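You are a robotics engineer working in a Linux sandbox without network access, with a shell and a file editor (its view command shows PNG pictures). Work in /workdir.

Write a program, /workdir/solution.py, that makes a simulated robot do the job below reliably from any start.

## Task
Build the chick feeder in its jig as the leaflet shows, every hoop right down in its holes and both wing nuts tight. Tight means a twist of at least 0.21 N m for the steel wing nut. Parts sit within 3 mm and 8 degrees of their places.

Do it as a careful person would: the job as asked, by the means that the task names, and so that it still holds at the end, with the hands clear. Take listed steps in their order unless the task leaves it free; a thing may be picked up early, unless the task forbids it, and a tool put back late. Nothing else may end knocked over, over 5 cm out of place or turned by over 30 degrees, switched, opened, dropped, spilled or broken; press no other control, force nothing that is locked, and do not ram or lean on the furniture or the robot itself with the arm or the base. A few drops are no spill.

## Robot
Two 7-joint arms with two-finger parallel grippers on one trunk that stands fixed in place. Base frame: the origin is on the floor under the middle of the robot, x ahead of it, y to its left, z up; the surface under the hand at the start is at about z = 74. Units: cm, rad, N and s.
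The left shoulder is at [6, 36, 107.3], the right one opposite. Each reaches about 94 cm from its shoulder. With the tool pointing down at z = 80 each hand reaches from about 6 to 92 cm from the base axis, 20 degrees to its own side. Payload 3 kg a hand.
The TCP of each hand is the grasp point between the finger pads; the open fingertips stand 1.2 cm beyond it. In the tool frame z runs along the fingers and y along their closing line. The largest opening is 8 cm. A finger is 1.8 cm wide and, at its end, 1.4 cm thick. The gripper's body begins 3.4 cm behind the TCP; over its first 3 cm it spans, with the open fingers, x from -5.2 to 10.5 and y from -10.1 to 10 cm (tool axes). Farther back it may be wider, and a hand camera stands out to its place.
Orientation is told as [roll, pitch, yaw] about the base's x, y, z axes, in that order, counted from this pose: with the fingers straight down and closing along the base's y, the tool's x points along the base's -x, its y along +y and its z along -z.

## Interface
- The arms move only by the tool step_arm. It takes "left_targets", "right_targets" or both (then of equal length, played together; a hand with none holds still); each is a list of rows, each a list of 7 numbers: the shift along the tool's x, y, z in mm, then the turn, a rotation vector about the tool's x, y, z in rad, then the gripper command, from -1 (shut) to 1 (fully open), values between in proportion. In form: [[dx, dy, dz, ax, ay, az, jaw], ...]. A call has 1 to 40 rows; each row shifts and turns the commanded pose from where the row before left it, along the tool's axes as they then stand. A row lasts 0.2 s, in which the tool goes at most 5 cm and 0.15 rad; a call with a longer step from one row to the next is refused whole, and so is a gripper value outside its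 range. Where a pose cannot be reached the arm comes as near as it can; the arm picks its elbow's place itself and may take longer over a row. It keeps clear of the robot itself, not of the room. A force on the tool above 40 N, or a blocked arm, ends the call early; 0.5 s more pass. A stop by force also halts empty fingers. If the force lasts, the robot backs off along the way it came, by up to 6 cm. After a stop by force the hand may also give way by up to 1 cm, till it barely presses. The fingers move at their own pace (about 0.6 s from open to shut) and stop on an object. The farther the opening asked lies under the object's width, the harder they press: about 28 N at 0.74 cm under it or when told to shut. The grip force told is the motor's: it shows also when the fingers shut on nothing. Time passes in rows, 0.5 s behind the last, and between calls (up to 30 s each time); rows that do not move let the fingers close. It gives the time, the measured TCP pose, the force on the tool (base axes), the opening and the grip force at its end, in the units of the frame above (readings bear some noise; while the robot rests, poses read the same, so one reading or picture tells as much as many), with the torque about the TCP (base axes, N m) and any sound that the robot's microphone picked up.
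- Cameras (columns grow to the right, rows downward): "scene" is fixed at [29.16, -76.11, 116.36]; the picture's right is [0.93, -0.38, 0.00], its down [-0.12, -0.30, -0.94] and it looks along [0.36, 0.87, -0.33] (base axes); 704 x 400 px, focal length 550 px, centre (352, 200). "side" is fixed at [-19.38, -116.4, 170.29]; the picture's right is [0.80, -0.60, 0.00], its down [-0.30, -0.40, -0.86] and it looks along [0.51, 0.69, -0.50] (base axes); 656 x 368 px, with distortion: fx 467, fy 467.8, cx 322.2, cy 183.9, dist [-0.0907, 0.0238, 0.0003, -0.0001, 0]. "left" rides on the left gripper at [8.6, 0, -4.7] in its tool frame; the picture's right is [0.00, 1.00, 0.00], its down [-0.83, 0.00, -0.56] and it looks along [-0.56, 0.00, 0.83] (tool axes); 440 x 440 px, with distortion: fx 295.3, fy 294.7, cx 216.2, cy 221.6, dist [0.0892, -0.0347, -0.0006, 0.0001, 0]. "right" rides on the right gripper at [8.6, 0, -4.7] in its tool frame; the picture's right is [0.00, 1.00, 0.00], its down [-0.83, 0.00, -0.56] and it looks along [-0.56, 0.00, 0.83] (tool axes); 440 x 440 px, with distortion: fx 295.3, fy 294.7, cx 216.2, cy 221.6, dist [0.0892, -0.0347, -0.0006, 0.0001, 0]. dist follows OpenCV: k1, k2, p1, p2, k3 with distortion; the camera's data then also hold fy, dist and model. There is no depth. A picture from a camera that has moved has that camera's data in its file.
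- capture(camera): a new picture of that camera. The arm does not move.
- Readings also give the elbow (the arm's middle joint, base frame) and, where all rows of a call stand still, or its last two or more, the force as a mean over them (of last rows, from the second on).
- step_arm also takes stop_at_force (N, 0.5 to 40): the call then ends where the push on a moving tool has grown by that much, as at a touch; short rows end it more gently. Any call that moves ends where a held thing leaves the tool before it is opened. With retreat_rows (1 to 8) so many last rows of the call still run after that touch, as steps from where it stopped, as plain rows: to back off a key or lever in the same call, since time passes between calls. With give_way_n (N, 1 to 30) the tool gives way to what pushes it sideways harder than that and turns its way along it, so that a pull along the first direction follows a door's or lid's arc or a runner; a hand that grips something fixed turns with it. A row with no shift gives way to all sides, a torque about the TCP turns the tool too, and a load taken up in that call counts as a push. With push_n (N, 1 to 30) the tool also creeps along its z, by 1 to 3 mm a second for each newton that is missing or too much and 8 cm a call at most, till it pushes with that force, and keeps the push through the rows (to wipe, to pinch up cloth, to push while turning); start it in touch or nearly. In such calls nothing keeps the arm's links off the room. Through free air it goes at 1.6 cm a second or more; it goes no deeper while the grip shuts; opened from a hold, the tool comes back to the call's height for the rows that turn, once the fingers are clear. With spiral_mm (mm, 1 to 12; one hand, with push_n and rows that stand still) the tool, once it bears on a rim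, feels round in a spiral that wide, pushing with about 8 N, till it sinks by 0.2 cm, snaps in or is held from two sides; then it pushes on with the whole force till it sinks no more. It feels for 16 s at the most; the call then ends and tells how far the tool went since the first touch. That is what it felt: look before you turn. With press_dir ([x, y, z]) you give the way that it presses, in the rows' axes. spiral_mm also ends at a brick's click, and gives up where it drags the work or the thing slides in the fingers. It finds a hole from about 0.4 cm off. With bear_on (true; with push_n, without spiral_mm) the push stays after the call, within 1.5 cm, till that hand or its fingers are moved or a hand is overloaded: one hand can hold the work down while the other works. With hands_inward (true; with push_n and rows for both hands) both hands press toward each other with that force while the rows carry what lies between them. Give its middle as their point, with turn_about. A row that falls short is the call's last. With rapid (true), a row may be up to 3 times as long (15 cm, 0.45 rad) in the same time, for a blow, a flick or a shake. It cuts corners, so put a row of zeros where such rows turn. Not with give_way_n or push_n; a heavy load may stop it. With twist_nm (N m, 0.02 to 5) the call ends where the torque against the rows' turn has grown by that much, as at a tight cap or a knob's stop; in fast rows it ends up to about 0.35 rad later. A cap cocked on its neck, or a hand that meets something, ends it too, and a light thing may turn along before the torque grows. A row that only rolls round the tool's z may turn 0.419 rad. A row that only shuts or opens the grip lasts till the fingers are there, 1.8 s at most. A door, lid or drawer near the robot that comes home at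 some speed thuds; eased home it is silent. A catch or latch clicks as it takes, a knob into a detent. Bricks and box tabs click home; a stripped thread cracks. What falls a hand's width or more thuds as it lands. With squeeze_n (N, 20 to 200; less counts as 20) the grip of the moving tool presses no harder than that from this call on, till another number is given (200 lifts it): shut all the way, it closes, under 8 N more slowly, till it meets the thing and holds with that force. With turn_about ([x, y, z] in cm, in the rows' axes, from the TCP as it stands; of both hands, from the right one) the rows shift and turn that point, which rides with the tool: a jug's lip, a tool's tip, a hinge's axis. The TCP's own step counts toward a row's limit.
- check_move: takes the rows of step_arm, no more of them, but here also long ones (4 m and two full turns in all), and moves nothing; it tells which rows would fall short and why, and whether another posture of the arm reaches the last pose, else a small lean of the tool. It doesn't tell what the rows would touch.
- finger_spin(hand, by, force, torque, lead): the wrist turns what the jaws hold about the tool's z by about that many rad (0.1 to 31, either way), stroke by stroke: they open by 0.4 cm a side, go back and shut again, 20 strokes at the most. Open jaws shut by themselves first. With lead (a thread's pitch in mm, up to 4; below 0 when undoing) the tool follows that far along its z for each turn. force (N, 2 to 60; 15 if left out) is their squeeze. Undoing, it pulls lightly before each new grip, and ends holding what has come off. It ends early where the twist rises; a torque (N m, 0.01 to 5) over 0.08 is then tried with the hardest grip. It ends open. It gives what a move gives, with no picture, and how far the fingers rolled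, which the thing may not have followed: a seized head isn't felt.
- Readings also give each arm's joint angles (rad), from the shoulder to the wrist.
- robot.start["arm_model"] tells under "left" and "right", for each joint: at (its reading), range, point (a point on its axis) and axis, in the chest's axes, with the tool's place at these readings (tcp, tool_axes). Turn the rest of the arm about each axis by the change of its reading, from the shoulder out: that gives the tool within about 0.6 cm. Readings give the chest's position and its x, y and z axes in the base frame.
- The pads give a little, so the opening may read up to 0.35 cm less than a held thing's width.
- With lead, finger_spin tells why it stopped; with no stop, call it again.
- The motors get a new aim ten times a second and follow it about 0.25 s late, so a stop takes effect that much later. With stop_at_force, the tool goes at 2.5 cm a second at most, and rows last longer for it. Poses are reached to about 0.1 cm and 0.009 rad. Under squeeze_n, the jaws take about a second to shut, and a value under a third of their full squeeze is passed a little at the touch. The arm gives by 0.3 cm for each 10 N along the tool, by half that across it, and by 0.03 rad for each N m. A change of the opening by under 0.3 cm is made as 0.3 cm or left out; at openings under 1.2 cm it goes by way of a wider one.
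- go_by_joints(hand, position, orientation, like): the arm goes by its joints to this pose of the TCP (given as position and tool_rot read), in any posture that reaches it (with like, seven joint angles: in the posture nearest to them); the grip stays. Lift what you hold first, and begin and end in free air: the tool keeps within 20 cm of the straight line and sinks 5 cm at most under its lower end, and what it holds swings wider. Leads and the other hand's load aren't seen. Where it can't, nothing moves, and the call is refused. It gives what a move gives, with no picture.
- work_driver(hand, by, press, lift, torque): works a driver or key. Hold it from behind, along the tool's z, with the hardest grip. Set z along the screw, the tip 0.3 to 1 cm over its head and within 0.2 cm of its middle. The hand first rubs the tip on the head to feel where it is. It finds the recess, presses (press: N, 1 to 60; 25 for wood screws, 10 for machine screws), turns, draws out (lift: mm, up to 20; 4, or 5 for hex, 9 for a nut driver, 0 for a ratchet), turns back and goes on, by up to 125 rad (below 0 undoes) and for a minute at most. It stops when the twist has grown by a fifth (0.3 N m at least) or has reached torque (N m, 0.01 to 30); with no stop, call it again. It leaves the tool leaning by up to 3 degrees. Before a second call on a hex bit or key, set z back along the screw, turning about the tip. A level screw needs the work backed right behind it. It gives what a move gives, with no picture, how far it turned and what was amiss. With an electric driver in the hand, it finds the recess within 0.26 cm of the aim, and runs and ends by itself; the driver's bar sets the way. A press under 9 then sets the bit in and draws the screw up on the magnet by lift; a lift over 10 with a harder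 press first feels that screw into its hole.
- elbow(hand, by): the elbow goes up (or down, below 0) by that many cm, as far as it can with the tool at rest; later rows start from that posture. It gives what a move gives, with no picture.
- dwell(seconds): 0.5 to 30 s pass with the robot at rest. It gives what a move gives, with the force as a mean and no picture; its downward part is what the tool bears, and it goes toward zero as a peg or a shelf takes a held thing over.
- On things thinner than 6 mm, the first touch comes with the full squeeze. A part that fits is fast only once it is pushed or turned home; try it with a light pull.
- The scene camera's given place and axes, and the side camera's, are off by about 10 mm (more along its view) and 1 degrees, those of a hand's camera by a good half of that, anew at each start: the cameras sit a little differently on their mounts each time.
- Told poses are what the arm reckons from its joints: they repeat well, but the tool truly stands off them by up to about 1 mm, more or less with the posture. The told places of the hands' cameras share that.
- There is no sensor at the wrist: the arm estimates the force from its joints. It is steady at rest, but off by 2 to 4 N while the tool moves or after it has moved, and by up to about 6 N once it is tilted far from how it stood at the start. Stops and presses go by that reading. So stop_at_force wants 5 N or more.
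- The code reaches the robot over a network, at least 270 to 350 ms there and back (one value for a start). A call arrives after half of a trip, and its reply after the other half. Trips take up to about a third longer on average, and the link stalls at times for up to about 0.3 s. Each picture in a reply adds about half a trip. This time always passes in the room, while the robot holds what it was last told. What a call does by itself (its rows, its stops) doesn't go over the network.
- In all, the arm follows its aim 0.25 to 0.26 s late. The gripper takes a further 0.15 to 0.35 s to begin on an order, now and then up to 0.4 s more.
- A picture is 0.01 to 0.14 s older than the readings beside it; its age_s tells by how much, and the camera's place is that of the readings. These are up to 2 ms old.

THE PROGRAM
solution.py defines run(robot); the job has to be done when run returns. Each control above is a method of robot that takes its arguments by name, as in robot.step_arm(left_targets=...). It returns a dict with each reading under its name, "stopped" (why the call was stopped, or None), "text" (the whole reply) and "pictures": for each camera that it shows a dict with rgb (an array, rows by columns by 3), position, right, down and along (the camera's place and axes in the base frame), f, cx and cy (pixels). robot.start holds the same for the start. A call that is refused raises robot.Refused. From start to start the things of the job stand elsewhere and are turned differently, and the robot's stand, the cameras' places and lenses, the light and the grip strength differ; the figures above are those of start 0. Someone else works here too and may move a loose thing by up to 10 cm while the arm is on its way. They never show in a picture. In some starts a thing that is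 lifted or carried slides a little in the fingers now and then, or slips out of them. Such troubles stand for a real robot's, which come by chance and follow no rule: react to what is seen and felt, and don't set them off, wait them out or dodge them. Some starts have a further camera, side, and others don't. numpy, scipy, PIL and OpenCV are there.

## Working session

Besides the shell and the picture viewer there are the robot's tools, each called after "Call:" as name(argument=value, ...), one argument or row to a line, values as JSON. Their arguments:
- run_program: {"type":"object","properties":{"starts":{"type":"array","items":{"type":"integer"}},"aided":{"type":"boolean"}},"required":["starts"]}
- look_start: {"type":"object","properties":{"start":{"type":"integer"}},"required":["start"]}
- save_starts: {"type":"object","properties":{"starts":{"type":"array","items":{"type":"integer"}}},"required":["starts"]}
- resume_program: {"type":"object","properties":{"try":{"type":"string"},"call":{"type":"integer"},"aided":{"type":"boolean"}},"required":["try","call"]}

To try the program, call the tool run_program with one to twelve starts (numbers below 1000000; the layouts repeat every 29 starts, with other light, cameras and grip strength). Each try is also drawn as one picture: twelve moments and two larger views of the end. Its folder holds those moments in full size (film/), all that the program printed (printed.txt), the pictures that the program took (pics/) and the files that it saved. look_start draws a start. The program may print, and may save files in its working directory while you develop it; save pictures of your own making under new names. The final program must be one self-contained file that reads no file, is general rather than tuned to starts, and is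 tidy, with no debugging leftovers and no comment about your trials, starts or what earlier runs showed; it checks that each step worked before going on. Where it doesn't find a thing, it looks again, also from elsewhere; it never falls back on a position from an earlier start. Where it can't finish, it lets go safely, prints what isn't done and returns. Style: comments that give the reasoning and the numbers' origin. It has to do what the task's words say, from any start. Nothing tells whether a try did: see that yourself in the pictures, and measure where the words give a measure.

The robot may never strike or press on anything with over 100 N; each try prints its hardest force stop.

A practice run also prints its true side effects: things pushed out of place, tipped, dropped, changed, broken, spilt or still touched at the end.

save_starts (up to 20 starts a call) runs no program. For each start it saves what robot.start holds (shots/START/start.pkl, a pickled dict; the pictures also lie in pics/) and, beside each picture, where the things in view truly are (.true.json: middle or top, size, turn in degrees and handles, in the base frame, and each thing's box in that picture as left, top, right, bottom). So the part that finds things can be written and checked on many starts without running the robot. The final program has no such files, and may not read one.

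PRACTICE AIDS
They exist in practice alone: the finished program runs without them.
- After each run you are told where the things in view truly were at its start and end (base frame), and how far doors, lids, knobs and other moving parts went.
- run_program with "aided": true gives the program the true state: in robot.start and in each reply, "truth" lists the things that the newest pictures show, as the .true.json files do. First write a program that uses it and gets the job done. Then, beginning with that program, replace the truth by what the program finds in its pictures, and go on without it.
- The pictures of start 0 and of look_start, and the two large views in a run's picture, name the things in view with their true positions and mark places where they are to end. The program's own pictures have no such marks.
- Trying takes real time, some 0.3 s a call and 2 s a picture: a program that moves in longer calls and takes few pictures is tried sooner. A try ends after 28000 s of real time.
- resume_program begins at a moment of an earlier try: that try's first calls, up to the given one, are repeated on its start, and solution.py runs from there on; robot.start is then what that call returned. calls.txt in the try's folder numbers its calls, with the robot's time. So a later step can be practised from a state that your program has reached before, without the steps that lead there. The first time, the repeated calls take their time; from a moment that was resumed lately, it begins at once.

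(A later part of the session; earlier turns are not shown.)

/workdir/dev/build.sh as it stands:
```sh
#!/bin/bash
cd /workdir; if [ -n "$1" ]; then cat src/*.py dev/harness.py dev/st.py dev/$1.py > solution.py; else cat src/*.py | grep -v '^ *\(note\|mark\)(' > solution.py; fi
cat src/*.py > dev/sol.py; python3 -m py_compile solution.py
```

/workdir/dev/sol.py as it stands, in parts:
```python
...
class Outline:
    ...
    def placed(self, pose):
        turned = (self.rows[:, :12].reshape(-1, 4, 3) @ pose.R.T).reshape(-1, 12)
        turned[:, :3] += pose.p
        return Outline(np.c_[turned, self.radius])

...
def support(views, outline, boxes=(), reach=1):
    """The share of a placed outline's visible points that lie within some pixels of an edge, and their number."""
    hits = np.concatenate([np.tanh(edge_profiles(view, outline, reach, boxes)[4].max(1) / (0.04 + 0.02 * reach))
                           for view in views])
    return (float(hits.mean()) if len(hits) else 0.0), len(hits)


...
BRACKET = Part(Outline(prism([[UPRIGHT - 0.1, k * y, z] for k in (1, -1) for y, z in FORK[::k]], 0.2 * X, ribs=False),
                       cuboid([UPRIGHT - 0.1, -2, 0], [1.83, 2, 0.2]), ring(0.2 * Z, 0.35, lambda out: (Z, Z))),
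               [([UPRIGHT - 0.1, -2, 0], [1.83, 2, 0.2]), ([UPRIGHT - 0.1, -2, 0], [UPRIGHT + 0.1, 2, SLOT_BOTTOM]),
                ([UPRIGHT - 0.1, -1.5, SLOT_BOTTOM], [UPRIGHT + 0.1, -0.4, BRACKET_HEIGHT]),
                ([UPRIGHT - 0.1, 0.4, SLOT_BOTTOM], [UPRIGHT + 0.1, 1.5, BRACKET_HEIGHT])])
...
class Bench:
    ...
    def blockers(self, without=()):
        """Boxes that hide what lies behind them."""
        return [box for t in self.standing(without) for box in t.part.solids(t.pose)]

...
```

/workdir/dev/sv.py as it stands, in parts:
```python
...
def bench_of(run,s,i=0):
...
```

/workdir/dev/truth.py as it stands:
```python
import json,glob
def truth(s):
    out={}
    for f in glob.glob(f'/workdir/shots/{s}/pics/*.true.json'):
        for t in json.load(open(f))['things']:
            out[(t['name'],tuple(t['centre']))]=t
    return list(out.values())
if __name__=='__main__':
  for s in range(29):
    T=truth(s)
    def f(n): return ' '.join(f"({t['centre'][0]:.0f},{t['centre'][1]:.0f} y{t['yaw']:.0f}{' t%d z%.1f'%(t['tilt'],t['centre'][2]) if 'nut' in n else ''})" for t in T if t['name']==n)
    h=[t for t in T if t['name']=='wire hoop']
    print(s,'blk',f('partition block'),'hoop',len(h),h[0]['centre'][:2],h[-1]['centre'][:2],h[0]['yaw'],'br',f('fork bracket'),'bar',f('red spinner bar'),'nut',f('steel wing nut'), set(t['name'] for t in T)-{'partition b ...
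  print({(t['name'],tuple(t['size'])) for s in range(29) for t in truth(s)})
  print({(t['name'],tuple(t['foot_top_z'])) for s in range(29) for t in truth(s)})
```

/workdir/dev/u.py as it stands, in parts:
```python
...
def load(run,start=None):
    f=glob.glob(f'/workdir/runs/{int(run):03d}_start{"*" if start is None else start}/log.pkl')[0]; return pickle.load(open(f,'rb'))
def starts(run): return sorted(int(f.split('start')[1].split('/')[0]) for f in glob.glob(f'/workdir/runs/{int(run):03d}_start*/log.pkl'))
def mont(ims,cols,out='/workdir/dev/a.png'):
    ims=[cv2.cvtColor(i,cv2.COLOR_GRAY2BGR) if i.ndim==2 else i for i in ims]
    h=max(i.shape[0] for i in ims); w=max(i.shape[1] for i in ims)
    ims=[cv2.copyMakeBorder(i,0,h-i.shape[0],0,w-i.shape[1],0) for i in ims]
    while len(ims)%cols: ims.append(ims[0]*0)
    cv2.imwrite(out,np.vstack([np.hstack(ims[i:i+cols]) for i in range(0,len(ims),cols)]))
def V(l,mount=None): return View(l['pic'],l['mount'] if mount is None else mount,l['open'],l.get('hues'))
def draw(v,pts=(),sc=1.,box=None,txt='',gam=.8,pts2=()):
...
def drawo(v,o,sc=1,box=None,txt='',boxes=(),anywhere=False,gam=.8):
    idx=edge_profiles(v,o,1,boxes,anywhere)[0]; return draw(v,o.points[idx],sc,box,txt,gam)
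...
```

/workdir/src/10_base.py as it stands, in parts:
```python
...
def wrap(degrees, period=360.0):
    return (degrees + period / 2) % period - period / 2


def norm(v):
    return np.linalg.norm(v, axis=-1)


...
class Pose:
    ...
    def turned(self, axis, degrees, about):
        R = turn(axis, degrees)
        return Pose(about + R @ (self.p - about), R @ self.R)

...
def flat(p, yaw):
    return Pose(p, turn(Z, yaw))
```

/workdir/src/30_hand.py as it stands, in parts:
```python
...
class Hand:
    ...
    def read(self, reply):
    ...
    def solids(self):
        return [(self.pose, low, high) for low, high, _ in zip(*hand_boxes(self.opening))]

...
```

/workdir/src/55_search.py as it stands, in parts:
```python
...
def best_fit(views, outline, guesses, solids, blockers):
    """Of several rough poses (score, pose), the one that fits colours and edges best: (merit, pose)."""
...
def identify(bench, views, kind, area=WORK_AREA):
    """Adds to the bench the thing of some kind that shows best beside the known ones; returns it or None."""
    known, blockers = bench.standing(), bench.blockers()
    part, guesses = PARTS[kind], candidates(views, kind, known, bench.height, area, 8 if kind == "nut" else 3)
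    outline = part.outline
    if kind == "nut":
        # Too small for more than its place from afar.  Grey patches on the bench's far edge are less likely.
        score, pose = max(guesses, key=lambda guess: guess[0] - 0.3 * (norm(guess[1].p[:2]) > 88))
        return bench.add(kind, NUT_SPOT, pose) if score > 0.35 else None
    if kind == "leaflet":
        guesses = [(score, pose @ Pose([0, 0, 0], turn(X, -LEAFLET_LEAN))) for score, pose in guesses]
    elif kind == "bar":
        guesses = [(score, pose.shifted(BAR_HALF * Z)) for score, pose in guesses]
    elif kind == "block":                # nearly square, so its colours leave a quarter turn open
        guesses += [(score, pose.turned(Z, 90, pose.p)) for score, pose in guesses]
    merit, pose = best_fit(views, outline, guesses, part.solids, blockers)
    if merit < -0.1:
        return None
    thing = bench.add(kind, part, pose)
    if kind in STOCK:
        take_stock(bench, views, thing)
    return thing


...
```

Call:
run_program(
  starts=[0,1,5,20],
  aided=true,
)

```text
start 0: the program ran to its end; ended at 296 s after 164 calls; force stops 0; side effects: none; picture: runs/020_start0/film.png
truly, at the start (base frame, cm): trough partition middle [52.9, 24.0, 77.2], turned -100.0 degrees; trough partition middle [52.2, 20.1, 77.2], turned -100.0 degrees; wire hoop middle [82.2, 28.4, 77.5], turned -91.0 degrees; wire hoop middle [82.1, 25.1, 77.5], turned -91.0 degrees; wire hoop middle [82.0, 21.9, 77.5], turned -91.0 degrees; wire hoop middle [82.0, 18.7, 77.5], turned -91.0 degrees; wire hoop middle [81.9, 15.5, 77.5], turned -91.0 degrees; wire hoop middle [81.8, 12.4, 77.5], turned -91.0 degrees; wire hoop middle [81.8, 9.1, 77.5], turned -91.0 degrees; wire hoop middle [81.7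, 6.0, 77.5], turned -91.0 degrees; fork bracket middle [48.6, -26.8, 80.2], turned 18.0 degrees; fork bracket middle [61.9, -33.5, 80.2], turned -109.0 degrees; red spinner bar middle [82.6, -13.4, 74.8], turned -93.0 degrees; steel wing nut middle [72.2, -2.3, 75.0], turned -84.0 degrees; steel wing nut middle [71.8, -13.7, 74.7], turned 79.0 degrees; partition block middle [52.6, 22.1, 75.0], turned -100.0 degrees
truly, at the end (base frame, cm): trough partition middle [52.9, 24.0, 77.2], turned -100.0 degrees; trough partition middle [52.2, 20.1, 77.2], turned -100.0 degrees; wire hoop middle [82.2, 28.4, 77.5], turned -91.0 degrees; wire hoop middle [82.1, 25.1, 77.5], turned -91.0 degrees; wire hoop middle [82.0, 21.9, 77.5], turned -91.0 degrees; wire hoop middle [82.0, 18.7, 77.5], turned -91.0 degrees; wire hoop middle [81.9, 15.5, 77.5], turned -91.0 degrees; wire hoop middle [81.8, 12.4, 77.5], turned -91.0 degrees; wire hoop middle [81.8, 9.1, 77.5], turned -91.0 degrees; wire hoop middle [81.7, 6.0, 77.5], turned -91.0 degrees; fork bracket middle [48.6, -26.8, 80.2], turned 18.0 degrees; fork bracket middle [61.9, -33.5, 80.2], turned -109.0 degrees; red spinner bar middle [82.6, -13.4, 74.8], turned -93.0 degrees; steel wing nut middle [72.2, -2.3, 75.0], turned -84.0 degrees; steel wing nut middle [71.8, -13.7, 74.7], turned 79.0 degrees; partition block middle [52.6, 22.1, 75.0], turned -100.0 degrees
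missing []
the nut is not where it seemed to be: looking again
the nut is not where it was: looking again
the nut is not where it seemed to be: looking again
TROUBLE the nut is not to be found

start 1: the program ran to its end; ended at 467 s after 203 calls; force stops 0; side effects: none; picture: runs/020_start1/film.png
truly, at the start (base frame, cm): trough partition middle [51.3, 15.6, 77.2], turned -100.0 degrees; trough partition middle [50.6, 11.7, 77.2], turned -100.0 degrees; wire hoop middle [75.8, 7.0, 77.5], turned -89.0 degrees; wire hoop middle [75.8, 3.7, 77.5], turned -89.0 degrees; wire hoop middle [75.9, 0.5, 77.5], turned -89.0 degrees; wire hoop middle [76.0, -2.7, 77.5], turned -89.0 degrees; wire hoop middle [76.1, -5.9, 77.5], turned -89.0 degrees; wire hoop middle [76.2, -9.0, 77.5], turned -89.0 degrees; wire hoop middle [76.2, -12.3, 77.5], turned -89.0 degrees; wire hoop middle [76.3, -15.4, 77.5], turned -89.0 degrees; fork bracket middle [51.3, -38.7, 80.2], turned -86.0 degrees; fork bracket middle [62.4, -48.1, 80.2], turned -7.0 degrees; red spinner bar middle [84.1, -35.3, 74.8], turned 14.0 degrees; steel wing nut middle [67.3, -11.5, 74.7], turned 170.0 degrees; steel wing nut middle [71.4, -22.2, 74.7], turned 14.0 degrees; partition block middle [50.9, 13.7, 75.0], turned -100.0 degrees
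truly, at the end (base frame, cm): trough partition middle [51.3, 15.6, 77.2], turned -100.0 degrees; trough partition middle [50.6, 11.7, 77.2], turned -100.0 degrees; wire hoop middle [75.8, 7.0, 77.5], turned -89.0 degrees; wire hoop middle [75.8, 3.7, 77.5], turned -89.0 degrees; wire hoop middle [75.9, 0.5, 77.5], turned -89.0 degrees; wire hoop middle [76.0, -2.7, 77.5], turned -89.0 degrees; wire hoop middle [76.1, -5.9, 77.5], turned -89.0 degrees; wire hoop middle [76.2, -9.0, 77.5], turned -89.0 degrees; wire hoop middle [76.2, -12.3, 77.5], turned -89.0 degrees; wire hoop middle [76.3, -15.4, 77.5], turned -89.0 degrees; fork bracket middle [51.3, -38.7, 80.2], turned -86.0 degrees; fork bracket middle [62.4, -48.1, 80.2], turned -7.0 degrees; red spinner bar middle [84.1, -35.3, 74.8], turned 14.0 degrees; steel wing nut middle [67.3, -11.5, 74.7], turned 170.0 degrees; steel wing nut middle [71.4, -22.2, 74.7], turned 14.0 degrees; partition block middle [50.9, 13.7, 75.0], turned -100.0 degrees
missing []
the nut is not where it was: looking again
the nut is not where it was: looking again
the nut is not where it was: looking again
the nut is not where it was: looking again
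the nut is not where it was: looking again
the nut is not where it was: looking again
the nut is not where it was: looking again
the nut is not where it was: looking again
TROUBLE a step went wrong 8 times

start 5: the program ran to its end; ended at 518 s after 260 calls; force stops 0; side effects: none; picture: runs/020_start5/film.png
truly, at the start (base frame, cm): trough partition middle [56.9, 28.3, 77.2], turned -123.0 degrees; trough partition middle [54.7, 24.9, 77.2], turned -123.0 degrees; wire hoop middle [75.7, 20.4, 77.5], turned -95.0 degrees; wire hoop middle [75.4, 17.2, 77.5], turned -95.0 degrees; wire hoop middle [75.2, 14.0, 77.5], turned -95.0 degrees; wire hoop middle [74.9, 10.8, 77.5], turned -95.0 degrees; wire hoop middle [74.6, 7.6, 77.5], turned -95.0 degrees; wire hoop middle [74.4, 4.5, 77.5], turned -95.0 degrees; wire hoop middle [74.1, 1.2, 77.5], turned -95.0 degrees; wire hoop middle [73.9, -1.9, 77.5], turned -95.0 degrees; fork bracket middle [45.0, -21.7, 80.2], turned -158.0 degrees; fork bracket middle [52.6, -46.6, 80.2], turned -77.0 degrees; red spinner bar middle [78.2, -24.4, 74.8], turned -90.0 degrees; steel wing nut middle [71.5, -22.7, 74.7], turned -70.0 degrees; steel wing nut middle [72.8, -16.4, 74.7], turned -134.0 degrees; partition block middle [55.8, 26.6, 75.0], turned -123.0 degrees
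truly, at the end (base frame, cm): trough partition middle [56.9, 28.3, 77.2], turned -123.0 degrees; trough partition middle [54.7, 24.9, 77.2], turned -123.0 degrees; wire hoop middle [75.7, 20.4, 77.5], turned -95.0 degrees; wire hoop middle [75.4, 17.2, 77.5], turned -95.0 degrees; wire hoop middle [75.2, 14.0, 77.5], turned -95.0 degrees; wire hoop middle [74.9, 10.8, 77.5], turned -95.0 degrees; wire hoop middle [74.6, 7.6, 77.5], turned -95.0 degrees; wire hoop middle [74.4, 4.5, 77.5], turned -95.0 degrees; wire hoop middle [74.1, 1.2, 77.5], turned -95.0 degrees; wire hoop middle [73.9, -1.9, 77.5], turned -95.0 degrees; fork bracket middle [45.0, -21.7, 80.2], turned -158.0 degrees; fork bracket middle [52.8, -47.8, 80.2], turned -77.0 degrees; red spinner bar middle [78.2, -24.4, 74.8], turned -90.0 degrees; steel wing nut middle [58.5, -35.8, 74.7], turned 44.0 degrees; steel wing nut middle [44.9, -34.7, 74.7], turned 87.0 degrees; partition block middle [55.8, 26.6, 75.0], turned -123.0 degrees
missing []
the nut is not where it seemed to be: looking again
the nut is not where it seemed to be: looking again
the nut is not where it seemed to be: looking again
the nut is not where it seemed to be: looking again
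the nut is not where it seemed to be: looking again
the nut is not where it seemed to be: looking again
the nut is not where it seemed to be: looking again
the nut is not where it seemed to be: looking again
TROUBLE a step went wrong 8 times

start 20: the program ran to its end; ended at 459 s after 202 calls; force stops 0; side effects: none; picture: runs/020_start20/film.png
truly, at the start (base frame, cm): trough partition middle [53.7, 36.7, 77.2], turned -107.0 degrees; trough partition middle [52.5, 32.9, 77.2], turned -107.0 degrees; wire hoop middle [81.8, 28.6, 77.5], turned -98.0 degrees; wire hoop middle [81.4, 25.4, 77.5], turned -98.0 degrees; wire hoop middle [81.0, 22.2, 77.5], turned -98.0 degrees; wire hoop middle [80.5, 19.0, 77.5], turned -98.0 degrees; wire hoop middle [80.1, 15.8, 77.5], turned -98.0 degrees; wire hoop middle [79.7, 12.8, 77.5], turned -98.0 degrees; wire hoop middle [79.2, 9.5, 77.5], turned -98.0 degrees; wire hoop middle [78.8, 6.4, 77.5], turned -98.0 degrees; fork bracket middle [53.3, -9.6, 80.2], turned -146.0 degrees; fork bracket middle [50.7, -29.9, 80.2], turned 138.0 degrees; red spinner bar middle [82.6, -13.8, 74.8], turned -90.0 degrees; steel wing nut middle [73.4, -16.7, 74.7], turned -76.0 degrees; steel wing nut middle [72.0, -5.3, 74.7], turned -100.0 degrees; feeder trough middle [64.0, 3.0, 77.3], turned -90.0 degrees
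truly, at the end (base frame, cm): trough partition middle [53.7, 36.7, 77.2], turned -107.0 degrees; trough partition middle [52.5, 32.9, 77.2], turned -107.0 degrees; wire hoop middle [81.8, 28.6, 77.5], turned -98.0 degrees; wire hoop middle [81.4, 25.4, 77.5], turned -98.0 degrees; wire hoop middle [81.0, 22.2, 77.5], turned -98.0 degrees; wire hoop middle [80.5, 19.0, 77.5], turned -98.0 degrees; wire hoop middle [80.1, 15.8, 77.5], turned -98.0 degrees; wire hoop middle [79.7, 12.8, 77.5], turned -98.0 degrees; wire hoop middle [79.2, 9.5, 77.5], turned -98.0 degrees; wire hoop middle [78.8, 6.4, 77.5], turned -98.0 degrees; fork bracket middle [53.3, -9.6, 80.2], turned -146.0 degrees; fork bracket middle [50.7, -29.9, 80.2], turned 138.0 degrees; red spinner bar middle [82.6, -13.8, 74.8], turned -90.0 degrees; steel wing nut middle [73.4, -16.7, 74.7], turned -76.0 degrees; steel wing nut middle [72.0, -5.3, 74.7], turned -100.0 degrees; partition block middle [53.1, 34.8, 75.0], turned -107.0 degrees
missing []
the nut is not where it was: looking again
the nut is not where it was: looking again
the nut is not where it was: looking again
the nut is not where it was: looking again
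the nut is not where it was: looking again
the nut is not where it was: looking again
the nut is not where it was: looking again
the nut is not where it was: looking again
TROUBLE a step went wrong 8 times
```

```bash
cd /workdir && for s in 0 1 5 20; do echo == $s; grep -v 'hoop\|partition' runs/020_start$s/notes.txt | head -32 | cut -c1-190; done
```

```text
== 0
  91 #24 trough [64.082 -1.946 79.309] 90.0
  91 #24 leaflet [89.514  1.08  73.967] -90.9
  91 #24 rack [82.091 17.232 73.967] 88.7
  91 #24 block [52.726 22.12  73.967] 80.0
  91 #24 bar [ 82.645 -13.319  74.817] 86.4
  91 #24 bracket [ 49.778 -26.385  73.967] 17.2
  91 #24 bracket [ 61.553 -34.588  73.967] -108.5
  91 #24 nut [72.4   -2.4   73.967] 120.0
  91 #24 nut [ 72.    -13.2    73.967] 90.0
 103 #26 study right [np.float32(0.37), np.float32(0.31), np.float32(0.24), np.float32(0.18)] [70.3 -2.7 75. ] 1
 103 #26 MISHAP the nut is not where it seemed to be
 160 #40 study right [np.float32(0.57), np.float32(0.51), np.float32(0.98), np.float32(0.97)] [ 71.7 -13.7  74.7] 0
 160 #40 plan nut move right 6.0 up=False to [ 50. -42.  74.] 90 pitch 9 yaw 4
 179 #42 refit nut 0.93 43 moved [ 0.   -0.03  0.01] 0.9
 184 #43 refit nut 0.00 0 moved [-0.    0.    0.01] 0.2
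 187 #43 MISHAP the nut is not where it was
 191 #45 study right [] None None
 191 #45 MISHAP the nut is not where it seemed to be
== 1
  88 #24 trough [ 58.941 -11.856  79.276] 90.2
  88 #24 leaflet [83.548 -7.795 73.94 ] -90.4
  88 #24 rack [75.927 -4.056 73.94 ] 91.7
  88 #24 block [50.78  13.739 73.94 ] 80.5
  88 #24 bar [ 83.977 -35.372  74.79 ] 13.6
  88 #24 bracket [ 51.341 -39.866  73.94 ] -85.5
  88 #24 bracket [ 63.568 -48.254  73.94 ] -7.4
  88 #24 nut [ 70.8  -22.    73.94] 30.0
  88 #24 nut [ 66.8  -11.6   73.94] 150.0
 102 #26 study right [np.float32(0.56), np.float32(0.56), np.float32(0.97), np.float32(0.69)] [ 67.3 -11.4  74.6] 0
 102 #26 plan nut move right 6.6 up=False to [ 38. -14.  74.] 180 pitch 0 yaw -10
 130 #28 refit nut 0.81 46 moved [0.05 0.02 0.01] 0.1
 135 #29 refit nut 0.00 0 moved [-0.   -0.    0.01] 0.1
 138 #29 MISHAP the nut is not where it was
 148 #33 study right [np.float32(0.65), np.float32(0.61), np.float32(0.99), np.float32(1.0)] [ 67.3 -11.4  74.6] 0
 148 #33 plan nut move right 5.1 up=False to [ 38. -14.  74.] 180 pitch 1 yaw -9
 176 #35 refit nut 0.81 46 moved [-0.01 -0.01  0.  ] 1.6
 182 #36 refit nut 0.00 0 moved [-0. -0.  0.] 0.2
 185 #36 MISHAP the nut is not where it was
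 195 #40 study right [np.float32(0.62), np.float32(0.59), np.float32(0.99), np.float32(0.99)] [ 67.3 -11.4  74.6] 0
 195 #40 plan nut move right 7.7 up=False to [38.  0. 74.] 135 pitch 1 yaw 4
 223 #42 refit nut 0.69 35 moved [ 0.09 -0.02  0.  ] 1.7
 228 #43 refit nut 0.00 0 moved [ 0. -0.  0.] 0.2
 231 #43 MISHAP the nut is not where it was
 241 #47 study right [np.float32(0.64), np.float32(0.57), np.float32(1.0), np.float32(1.0)] [ 67.3 -11.4  74.6] 0
 241 #47 plan nut move right 6.7 up=False to [ 38. -14.  74.] 180 pitch 1 yaw -11
 268 #49 refit nut 0.80 48 moved [ 0.03 -0.02  0.  ] 0.6
 273 #50 refit nut 0.00 0 moved [ 0. -0.  0.] 0.1
 275 #50 MISHAP the nut is not where it was
 286 #54 study right [np.float32(0.61), np.float32(0.61), np.float32(1.0), np.float32(1.0)] [ 67.3 -11.4  74.6] 0
 286 #54 plan nut move right 7.7 up=False to [38.  0. 74.] 135 pitch 2 yaw 4
 313 #56 refit nut 0.65 35 moved [ 0.08 -0.05  0.01] 1.1
== 5
  91 #24 trough [58.963 -6.985 79.335] 90.1
  91 #24 leaflet [85.021 -4.58  74.048] -87.9
  91 #24 rack [74.803  9.225 74.048] 85.5
  91 #24 block [55.856 26.548 74.048] 56.7
  91 #24 bar [ 78.238 -24.319  74.898] 90.2
  91 #24 bracket [ 43.848 -22.211  74.048] -158.0
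  91 #24 bracket [ 52.367 -45.499  74.048] 101.7
  91 #24 nut [ 71.6   -22.4    74.048] 120.0
  91 #24 nut [ 72.4   -16.8    74.048] 30.0
 102 #26 study right [np.float32(0.43), np.float32(0.42), np.float32(0.99), np.float32(0.97)] [ 72.8 -16.4  74.8] 0
 102 #26 plan nut move right 2.8 up=False to [ 44. -35.  74.] 90 pitch 1 yaw 136
 123 #28 refit nut 0.91 109 moved [ 0.04 -0.05 -0.  ] 1.5
 128 #29 refit nut 0.89 74 moved [0.01 0.01 0.  ] 0.2
 130 #29 grip 2.98
 146 #29 study right [] None None
 146 #29 MISHAP the nut is not where it seemed to be
 159 #33 study right [np.float32(0.46), np.float32(0.44), np.float32(1.02), np.float32(1.01)] [ 71.6 -22.7  74.8] 0
 159 #33 plan nut move right 2.4 up=False to [ 58. -35.  74.] 45 pitch 0 yaw -70
 172 #35 refit nut 0.87 87 moved [-0.02  0.03 -0.  ] 1.7
 180 #36 refit nut 0.90 64 moved [ 0.01 -0.01 -0.01] 0.3
 182 #36 grip 1.82
 197 #36 study right [] None None
 197 #36 MISHAP the nut is not where it seemed to be
 210 #40 study right [np.float32(0.54), np.float32(0.56), np.float32(0.78), np.float32(0.93)] [ 45.  -35.3  74.8] 0
 210 #40 plan nut move right 2.7 up=False to [ 44. -35.  74.] 90 pitch 5 yaw 89
 225 #42 refit nut 0.90 89 moved [ 0.02 -0.07 -0.02] 5.7
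 231 #43 refit nut 0.86 68 moved [-0.01  0.04 -0.06] 1.9
 234 #43 grip 1.82
 245 #43 study right [] None None
 245 #43 MISHAP the nut is not where it seemed to be
 259 #47 study right [np.float32(0.53), np.float32(0.53), np.float32(0.77), np.float32(0.92)] [ 44.9 -35.1  74.8] 0
 259 #47 plan nut move right 2.7 up=False to [ 44. -35.  74.] 90 pitch 5 yaw 88
== 20
  92 #24 trough [63.974  3.031 79.243] 90.2
  92 #24 leaflet [89.795 -1.393 73.906] -87.9
  92 #24 rack [79.971 17.612 73.906] 83.9
  92 #24 block [53.065 34.829 73.906] 72.7
  92 #24 bar [ 82.494 -13.852  74.756] 90.2
  92 #24 bracket [ 49.694 -29.127  73.906] 138.1
  92 #24 bracket [ 52.206 -10.36   73.906] -146.6
  92 #24 nut [ 73.6   -16.4    73.906] 120.0
  92 #24 nut [72.    -4.8   73.906] 120.0
 107 #26 study right [np.float32(0.58), np.float32(0.39), np.float32(0.98), np.float32(0.97)] [72.  -5.4 74.6] 0
 107 #26 plan nut move right 9.1 up=False to [50.  0. 74.] -135 pitch 8 yaw 4
 131 #28 refit nut 0.88 67 moved [ 0.01  0.01 -0.02] 2.0
 138 #29 refit nut 0.00 0 moved [ 0.01  0.01 -0.02] 0.8
 141 #29 MISHAP the nut is not where it was
 154 #33 study right [np.float32(0.31), np.float32(0.45), np.float32(0.94), np.float32(0.79)] [72.  -5.4 74.6] 0
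 154 #33 plan nut move right 8.8 up=False to [50.  0. 74.] -135 pitch 8 yaw 4
 178 #35 refit nut 0.89 67 moved [ 0.02  0.03 -0.02] 3.2
 183 #36 refit nut 0.00 0 moved [ 0.01  0.02 -0.01] 1.0
 186 #36 MISHAP the nut is not where it was
 198 #40 study right [np.float32(0.28), np.float32(0.28), np.float32(0.94), np.float32(0.79)] [72.  -5.4 74.6] 0
 198 #40 plan nut move right 8.7 up=False to [50.  0. 74.] -135 pitch 8 yaw 4
 220 #42 refit nut 0.87 74 moved [ 0.09  0.08 -0.  ] 3.8
 226 #43 refit nut 0.00 0 moved [-0.    0.01 -0.  ] 1.4
 229 #43 MISHAP the nut is not where it was
 241 #47 study right [np.float32(0.29), np.float32(0.29), np.float32(0.94), np.float32(0.8)] [72.  -5.4 74.6] 0
 241 #47 plan nut move right 8.6 up=False to [50.  0. 74.] -135 pitch 8 yaw 4
 264 #49 refit nut 0.89 69 moved [ 0.01  0.01 -0.02] 2.2
 269 #50 refit nut 0.00 0 moved [ 0.01  0.01 -0.01] 1.0
 272 #50 MISHAP the nut is not where it was
 286 #54 study right [np.float32(0.3), np.float32(0.29), np.float32(0.94), np.float32(0.8)] [72.  -5.4 74.6] 0
 286 #54 plan nut move right 8.5 up=False to [50.  0. 74.] -135 pitch 9 yaw 3
 308 #56 refit nut 0.89 66 moved [ 0.    0.02 -0.  ] 3.3
```

```bash
cd /workdir/dev && cat > t.py <<'E'
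from u import *
L=load(20,0); ims=[]
for i in (25,26): ims.append(draw(V(L[i]),[[72.2,-2.3,75]],1.5,txt=str(i)))
mont(ims,2)
L=load(20,5)
last=None
for i,l in enumerate(L):
    for t in l['truth'] or []:
        if 'bracket' in t['name'] and t['centre'][1]<-40 and t['centre']!=last: last=t['centre']; print(i,l['t'],last,l['p'])
E
python3 t.py; grep -v 'hoop\|partition' ../runs/020_start5/notes.txt | tail -n +33 | cut -c1-150
```

```text
0 6.1 [52.6, -46.6, 80.2] [ 58.19  -7.01 103.68]
37 199.9 [52.6, -47.2, 80.2] [ 58.76 -41.89  99.73]
42 224.8 [52.6, -47.3, 80.2] [ 44.9  -35.39  79.  ]
48 271.6 [52.6, -47.4, 80.2] [ 50.93 -35.42  81.97]
55 317.6 [52.7, -47.4, 80.2] [ 50.96 -35.32  82.01]
56 319.3 [52.7, -47.6, 80.2] [ 44.85 -35.17  78.94]
62 364.1 [53.3, -47.7, 80.3] [ 51.02 -35.48  82.02]
63 376.8 [52.8, -47.8, 80.2] [ 44.95 -35.12  78.95]
 273 #49 refit nut 0.92 88 moved [-0.01 -0.06 -0.05] 4.9
 278 #50 refit nut 0.85 66 moved [ 0.   -0.   -0.03] 1.5
 280 #50 grip 1.82
 292 #50 study right [] None None
 292 #50 MISHAP the nut is not where it seemed to be
 305 #54 study right [np.float32(0.56), np.float32(0.55), np.float32(0.79), np.float32(0.89)] [ 45.  -35.   74.8] 0
 305 #54 plan nut move right 2.7 up=False to [ 44. -35.  74.] 90 pitch 4 yaw 88
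 319 #56 refit nut 0.91 88 moved [-0.01 -0.06 -0.04] 5.3
 324 #57 refit nut 0.86 68 moved [-0.01  0.02 -0.03] 1.9
 326 #57 grip 1.82
 338 #57 study right [] None None
 338 #57 MISHAP the nut is not where it seemed to be
 351 #61 study right [np.float32(0.54), np.float32(0.56), np.float32(0.78), np.float32(0.89)] [ 45.  -35.1  74.8] 0
 351 #61 plan nut move right 2.7 up=False to [ 44. -35.  74.] 90 pitch 4 yaw 88
 377 #63 refit nut 0.88 90 moved [ 0.01 -0.07 -0.01] 6.5
 385 #64 refit nut 0.86 65 moved [-0.01  0.03 -0.04] 0.9
 387 #64 grip 1.73
 394 #64 STOP stopped in row 7 (right hand): the force on the tool changed by as much as was asked; the commanded pose now l [ 44.97 -34.89  75.57] F[
 399 #64 study right [] None None
 399 #64 MISHAP the nut is not where it seemed to be
 414 #68 study right [np.float32(0.63), np.float32(0.61), np.float32(1.04), np.float32(1.04)] [ 45.  -34.5  74.7] 0
 414 #68 plan nut move right 2.8 up=False to [ 44. -35.  74.] 90 pitch 7 yaw 84
 438 #70 refit nut 0.92 85 moved [ 0.02 -0.02 -0.02] 3.4
 445 #71 refit nut 0.81 57 moved [0.01 0.   0.  ] 0.5
 447 #71 grip 1.82
 458 #71 study right [] None None
 458 #71 MISHAP the nut is not where it seemed to be
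 471 #75 study right [np.float32(0.64), np.float32(0.61), np.float32(1.05), np.float32(0.88)] [ 45.  -34.8  74.7] 0
 471 #75 plan nut move right 2.9 up=False to [ 44. -35.  74.] 90 pitch 8 yaw 91
 489 #77 refit nut 0.91 83 moved [ 0.   -0.02  0.02] 1.8
 494 #78 refit nut 0.86 54 moved [-0.    0.01  0.  ] 0.4
 496 #78 grip 1.82
 508 #78 study right [] None None
 508 #78 MISHAP the nut is not where it seemed to be
```

View /workdir/dev/a.png

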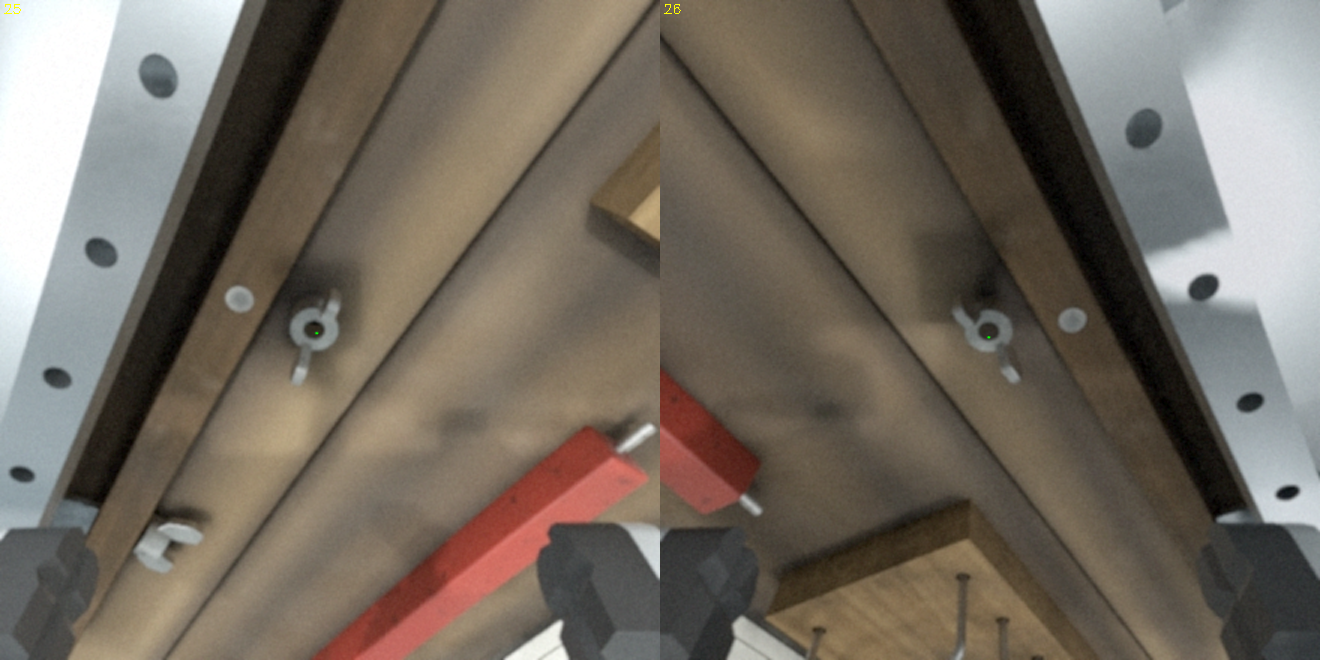

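```bash
cd /workdir/dev && cat > t.py <<'E'
from u import *
L=load(20,5); ims=[]
P=flat([52.367,-45.499,74.05],101.7)
for i,l in enumerate(L[:25]):
    if l['tag']=='overview' and l['side']=='right': ims.append(drawo(V(l),BRACKET.outline.placed(P),1.1,txt=str(i)))
mont(ims,3)
E
python3 t.py
```

```text
(no output)
```

View /workdir/dev/a.png

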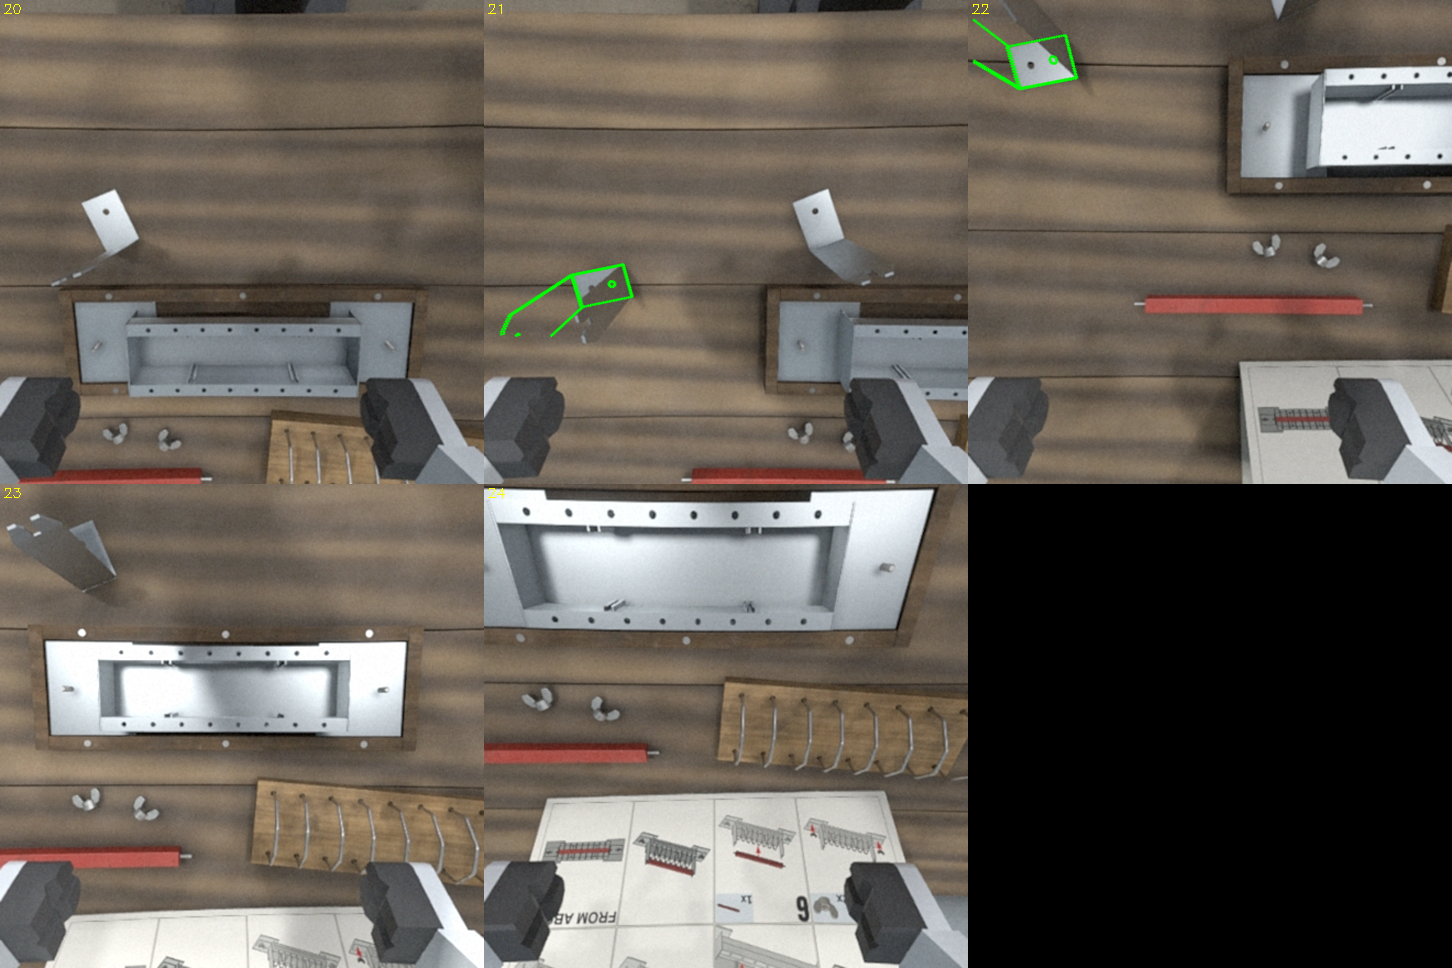

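```bash
cd /workdir && python3 - <<'E'
s=open('src/55_search.py').read()
s=s.replace('''    merit, pose = best_fit(views, outline, guesses''','''    elif kind == "bracket":              # its upright may mirror the wood, so the colours leave open at which end it is
        guesses += [(score, pose.turned(Z, 180, pose(-1.22 * X))) for score, pose in guesses]
    merit, pose = best_fit(views, outline, guesses''')
open('src/55_search.py','w').write(s)
E
dev/build.sh e11; cd dev; cat > t.py <<'E'
from sv import *
import sys
runs=[(r,s) for r in (17,19,20) for s in starts(r)]
for r,s in runs[int(sys.argv[1])::2]:
    L=load(r,s); views=[V(l) for l in L[:40] if l['tag']=='overview'][:10]
    B=bench_of(r,s,0); B.things=[t for t in B.things if t.name not in('bracket','nut')]
    out=[]
    for k in range(2):
        t=identify(B,views,'bracket')
        if t is None: out.append('NONE'); continue
        c=t.pose(-1.22*X); T=min([b for b in truth(s) if b['name']=='fork bracket'],key=lambda b:norm(np.array(b['centre'][:2])-c[:2]))
        bl=B.blockers([t]); fl=t.pose.turned(Z,180,c)
        sup=[support(views,BRACKET.outline.placed(p),BRACKET.solids(p)+bl) for p in (t.pose,fl)]
        out.append('err %.1f %.0f sup %.2f/%d flip %.2f'%(norm(np.array(T['centre'][:2])-c[:2]),wrap(T['yaw']-t.pose.yaw),*sup[0],sup[1][0]))
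    print(r,s,out,flush=True)
E
for i in 0 1; do OMP_NUM_THREADS=1 python3 t.py $i & done; wait
```

```text
17 1 ['err 0.0 1 sup 0.84/303 flip 0.71', 'err 0.0 -0 sup 0.93/554 flip 0.51']
17 4 ['err 0.1 1 sup 0.93/759 flip 0.64', 'err 0.0 0 sup 0.87/1480 flip 0.52']
17 6 ['err 0.1 0 sup 0.87/565 flip 0.55', 'err 0.1 -1 sup 0.88/456 flip 0.57']
17 7 ['err 0.2 0 sup 0.91/1082 flip 0.54', 'err 0.2 -0 sup 0.91/637 flip 0.52']
17 10 ['err 0.1 0 sup 0.90/765 flip 0.57', 'err 0.1 -1 sup 0.86/1206 flip 0.54']
17 11 ['err 0.0 1 sup 0.88/615 flip 0.52', 'err 0.0 -0 sup 0.89/521 flip 0.66']
17 15 ['err 0.1 -0 sup 0.90/804 flip 0.55', 'err 0.2 -2 sup 0.77/417 flip 0.48']
17 13 ['err 0.0 1 sup 0.91/904 flip 0.54', 'err 0.0 0 sup 0.93/1136 flip 0.60']
19 16 ['err 0.0 -0 sup 0.95/486 flip 0.61', 'err 0.1 1 sup 0.93/908 flip 0.53']
19 6 ['err 0.1 0 sup 0.87/567 flip 0.55', 'err 0.1 -0 sup 0.88/452 flip 0.57']
19 17 ['err 0.1 0 sup 0.93/520 flip 0.51', 'err 0.1 -1 sup 0.89/837 flip 0.49']
19 18 ['err 0.0 0 sup 0.90/652 flip 0.54', 'err 0.1 0 sup 0.91/1220 flip 0.59']
19 19 ['err 0.1 0 sup 0.89/1120 flip 0.57', 'err 0.1 0 sup 0.84/905 flip 0.58']
19 20 ['err 0.2 -0 sup 0.94/868 flip 0.59', 'err 0.2 1 sup 0.91/1735 flip 0.53']
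19 21 ['err 0.1 1 sup 0.85/690 flip 0.71', 'err 0.1 0 sup 0.86/628 flip 0.53']
19 22 ['err 0.1 0 sup 0.92/543 flip 0.47', 'err 0.1 0 sup 0.93/614 flip 0.65']
20 1 ['err 0.1 -0 sup 0.93/553 flip 0.50', 'err 0.0 0 sup 0.84/295 flip 0.71']
20 0 ['err 0.1 1 sup 0.87/796 flip 0.54', 'err 0.1 -0 sup 0.82/602 flip 0.46']
20 5 ['err 0.1 0 sup 0.89/985 flip 0.53', 'err 0.1 -0 sup 0.87/537 flip 0.57']
20 20 ['err 0.1 -0 sup 0.93/881 flip 0.58', 'err 0.1 1 sup 0.92/1732 flip 0.54']
```

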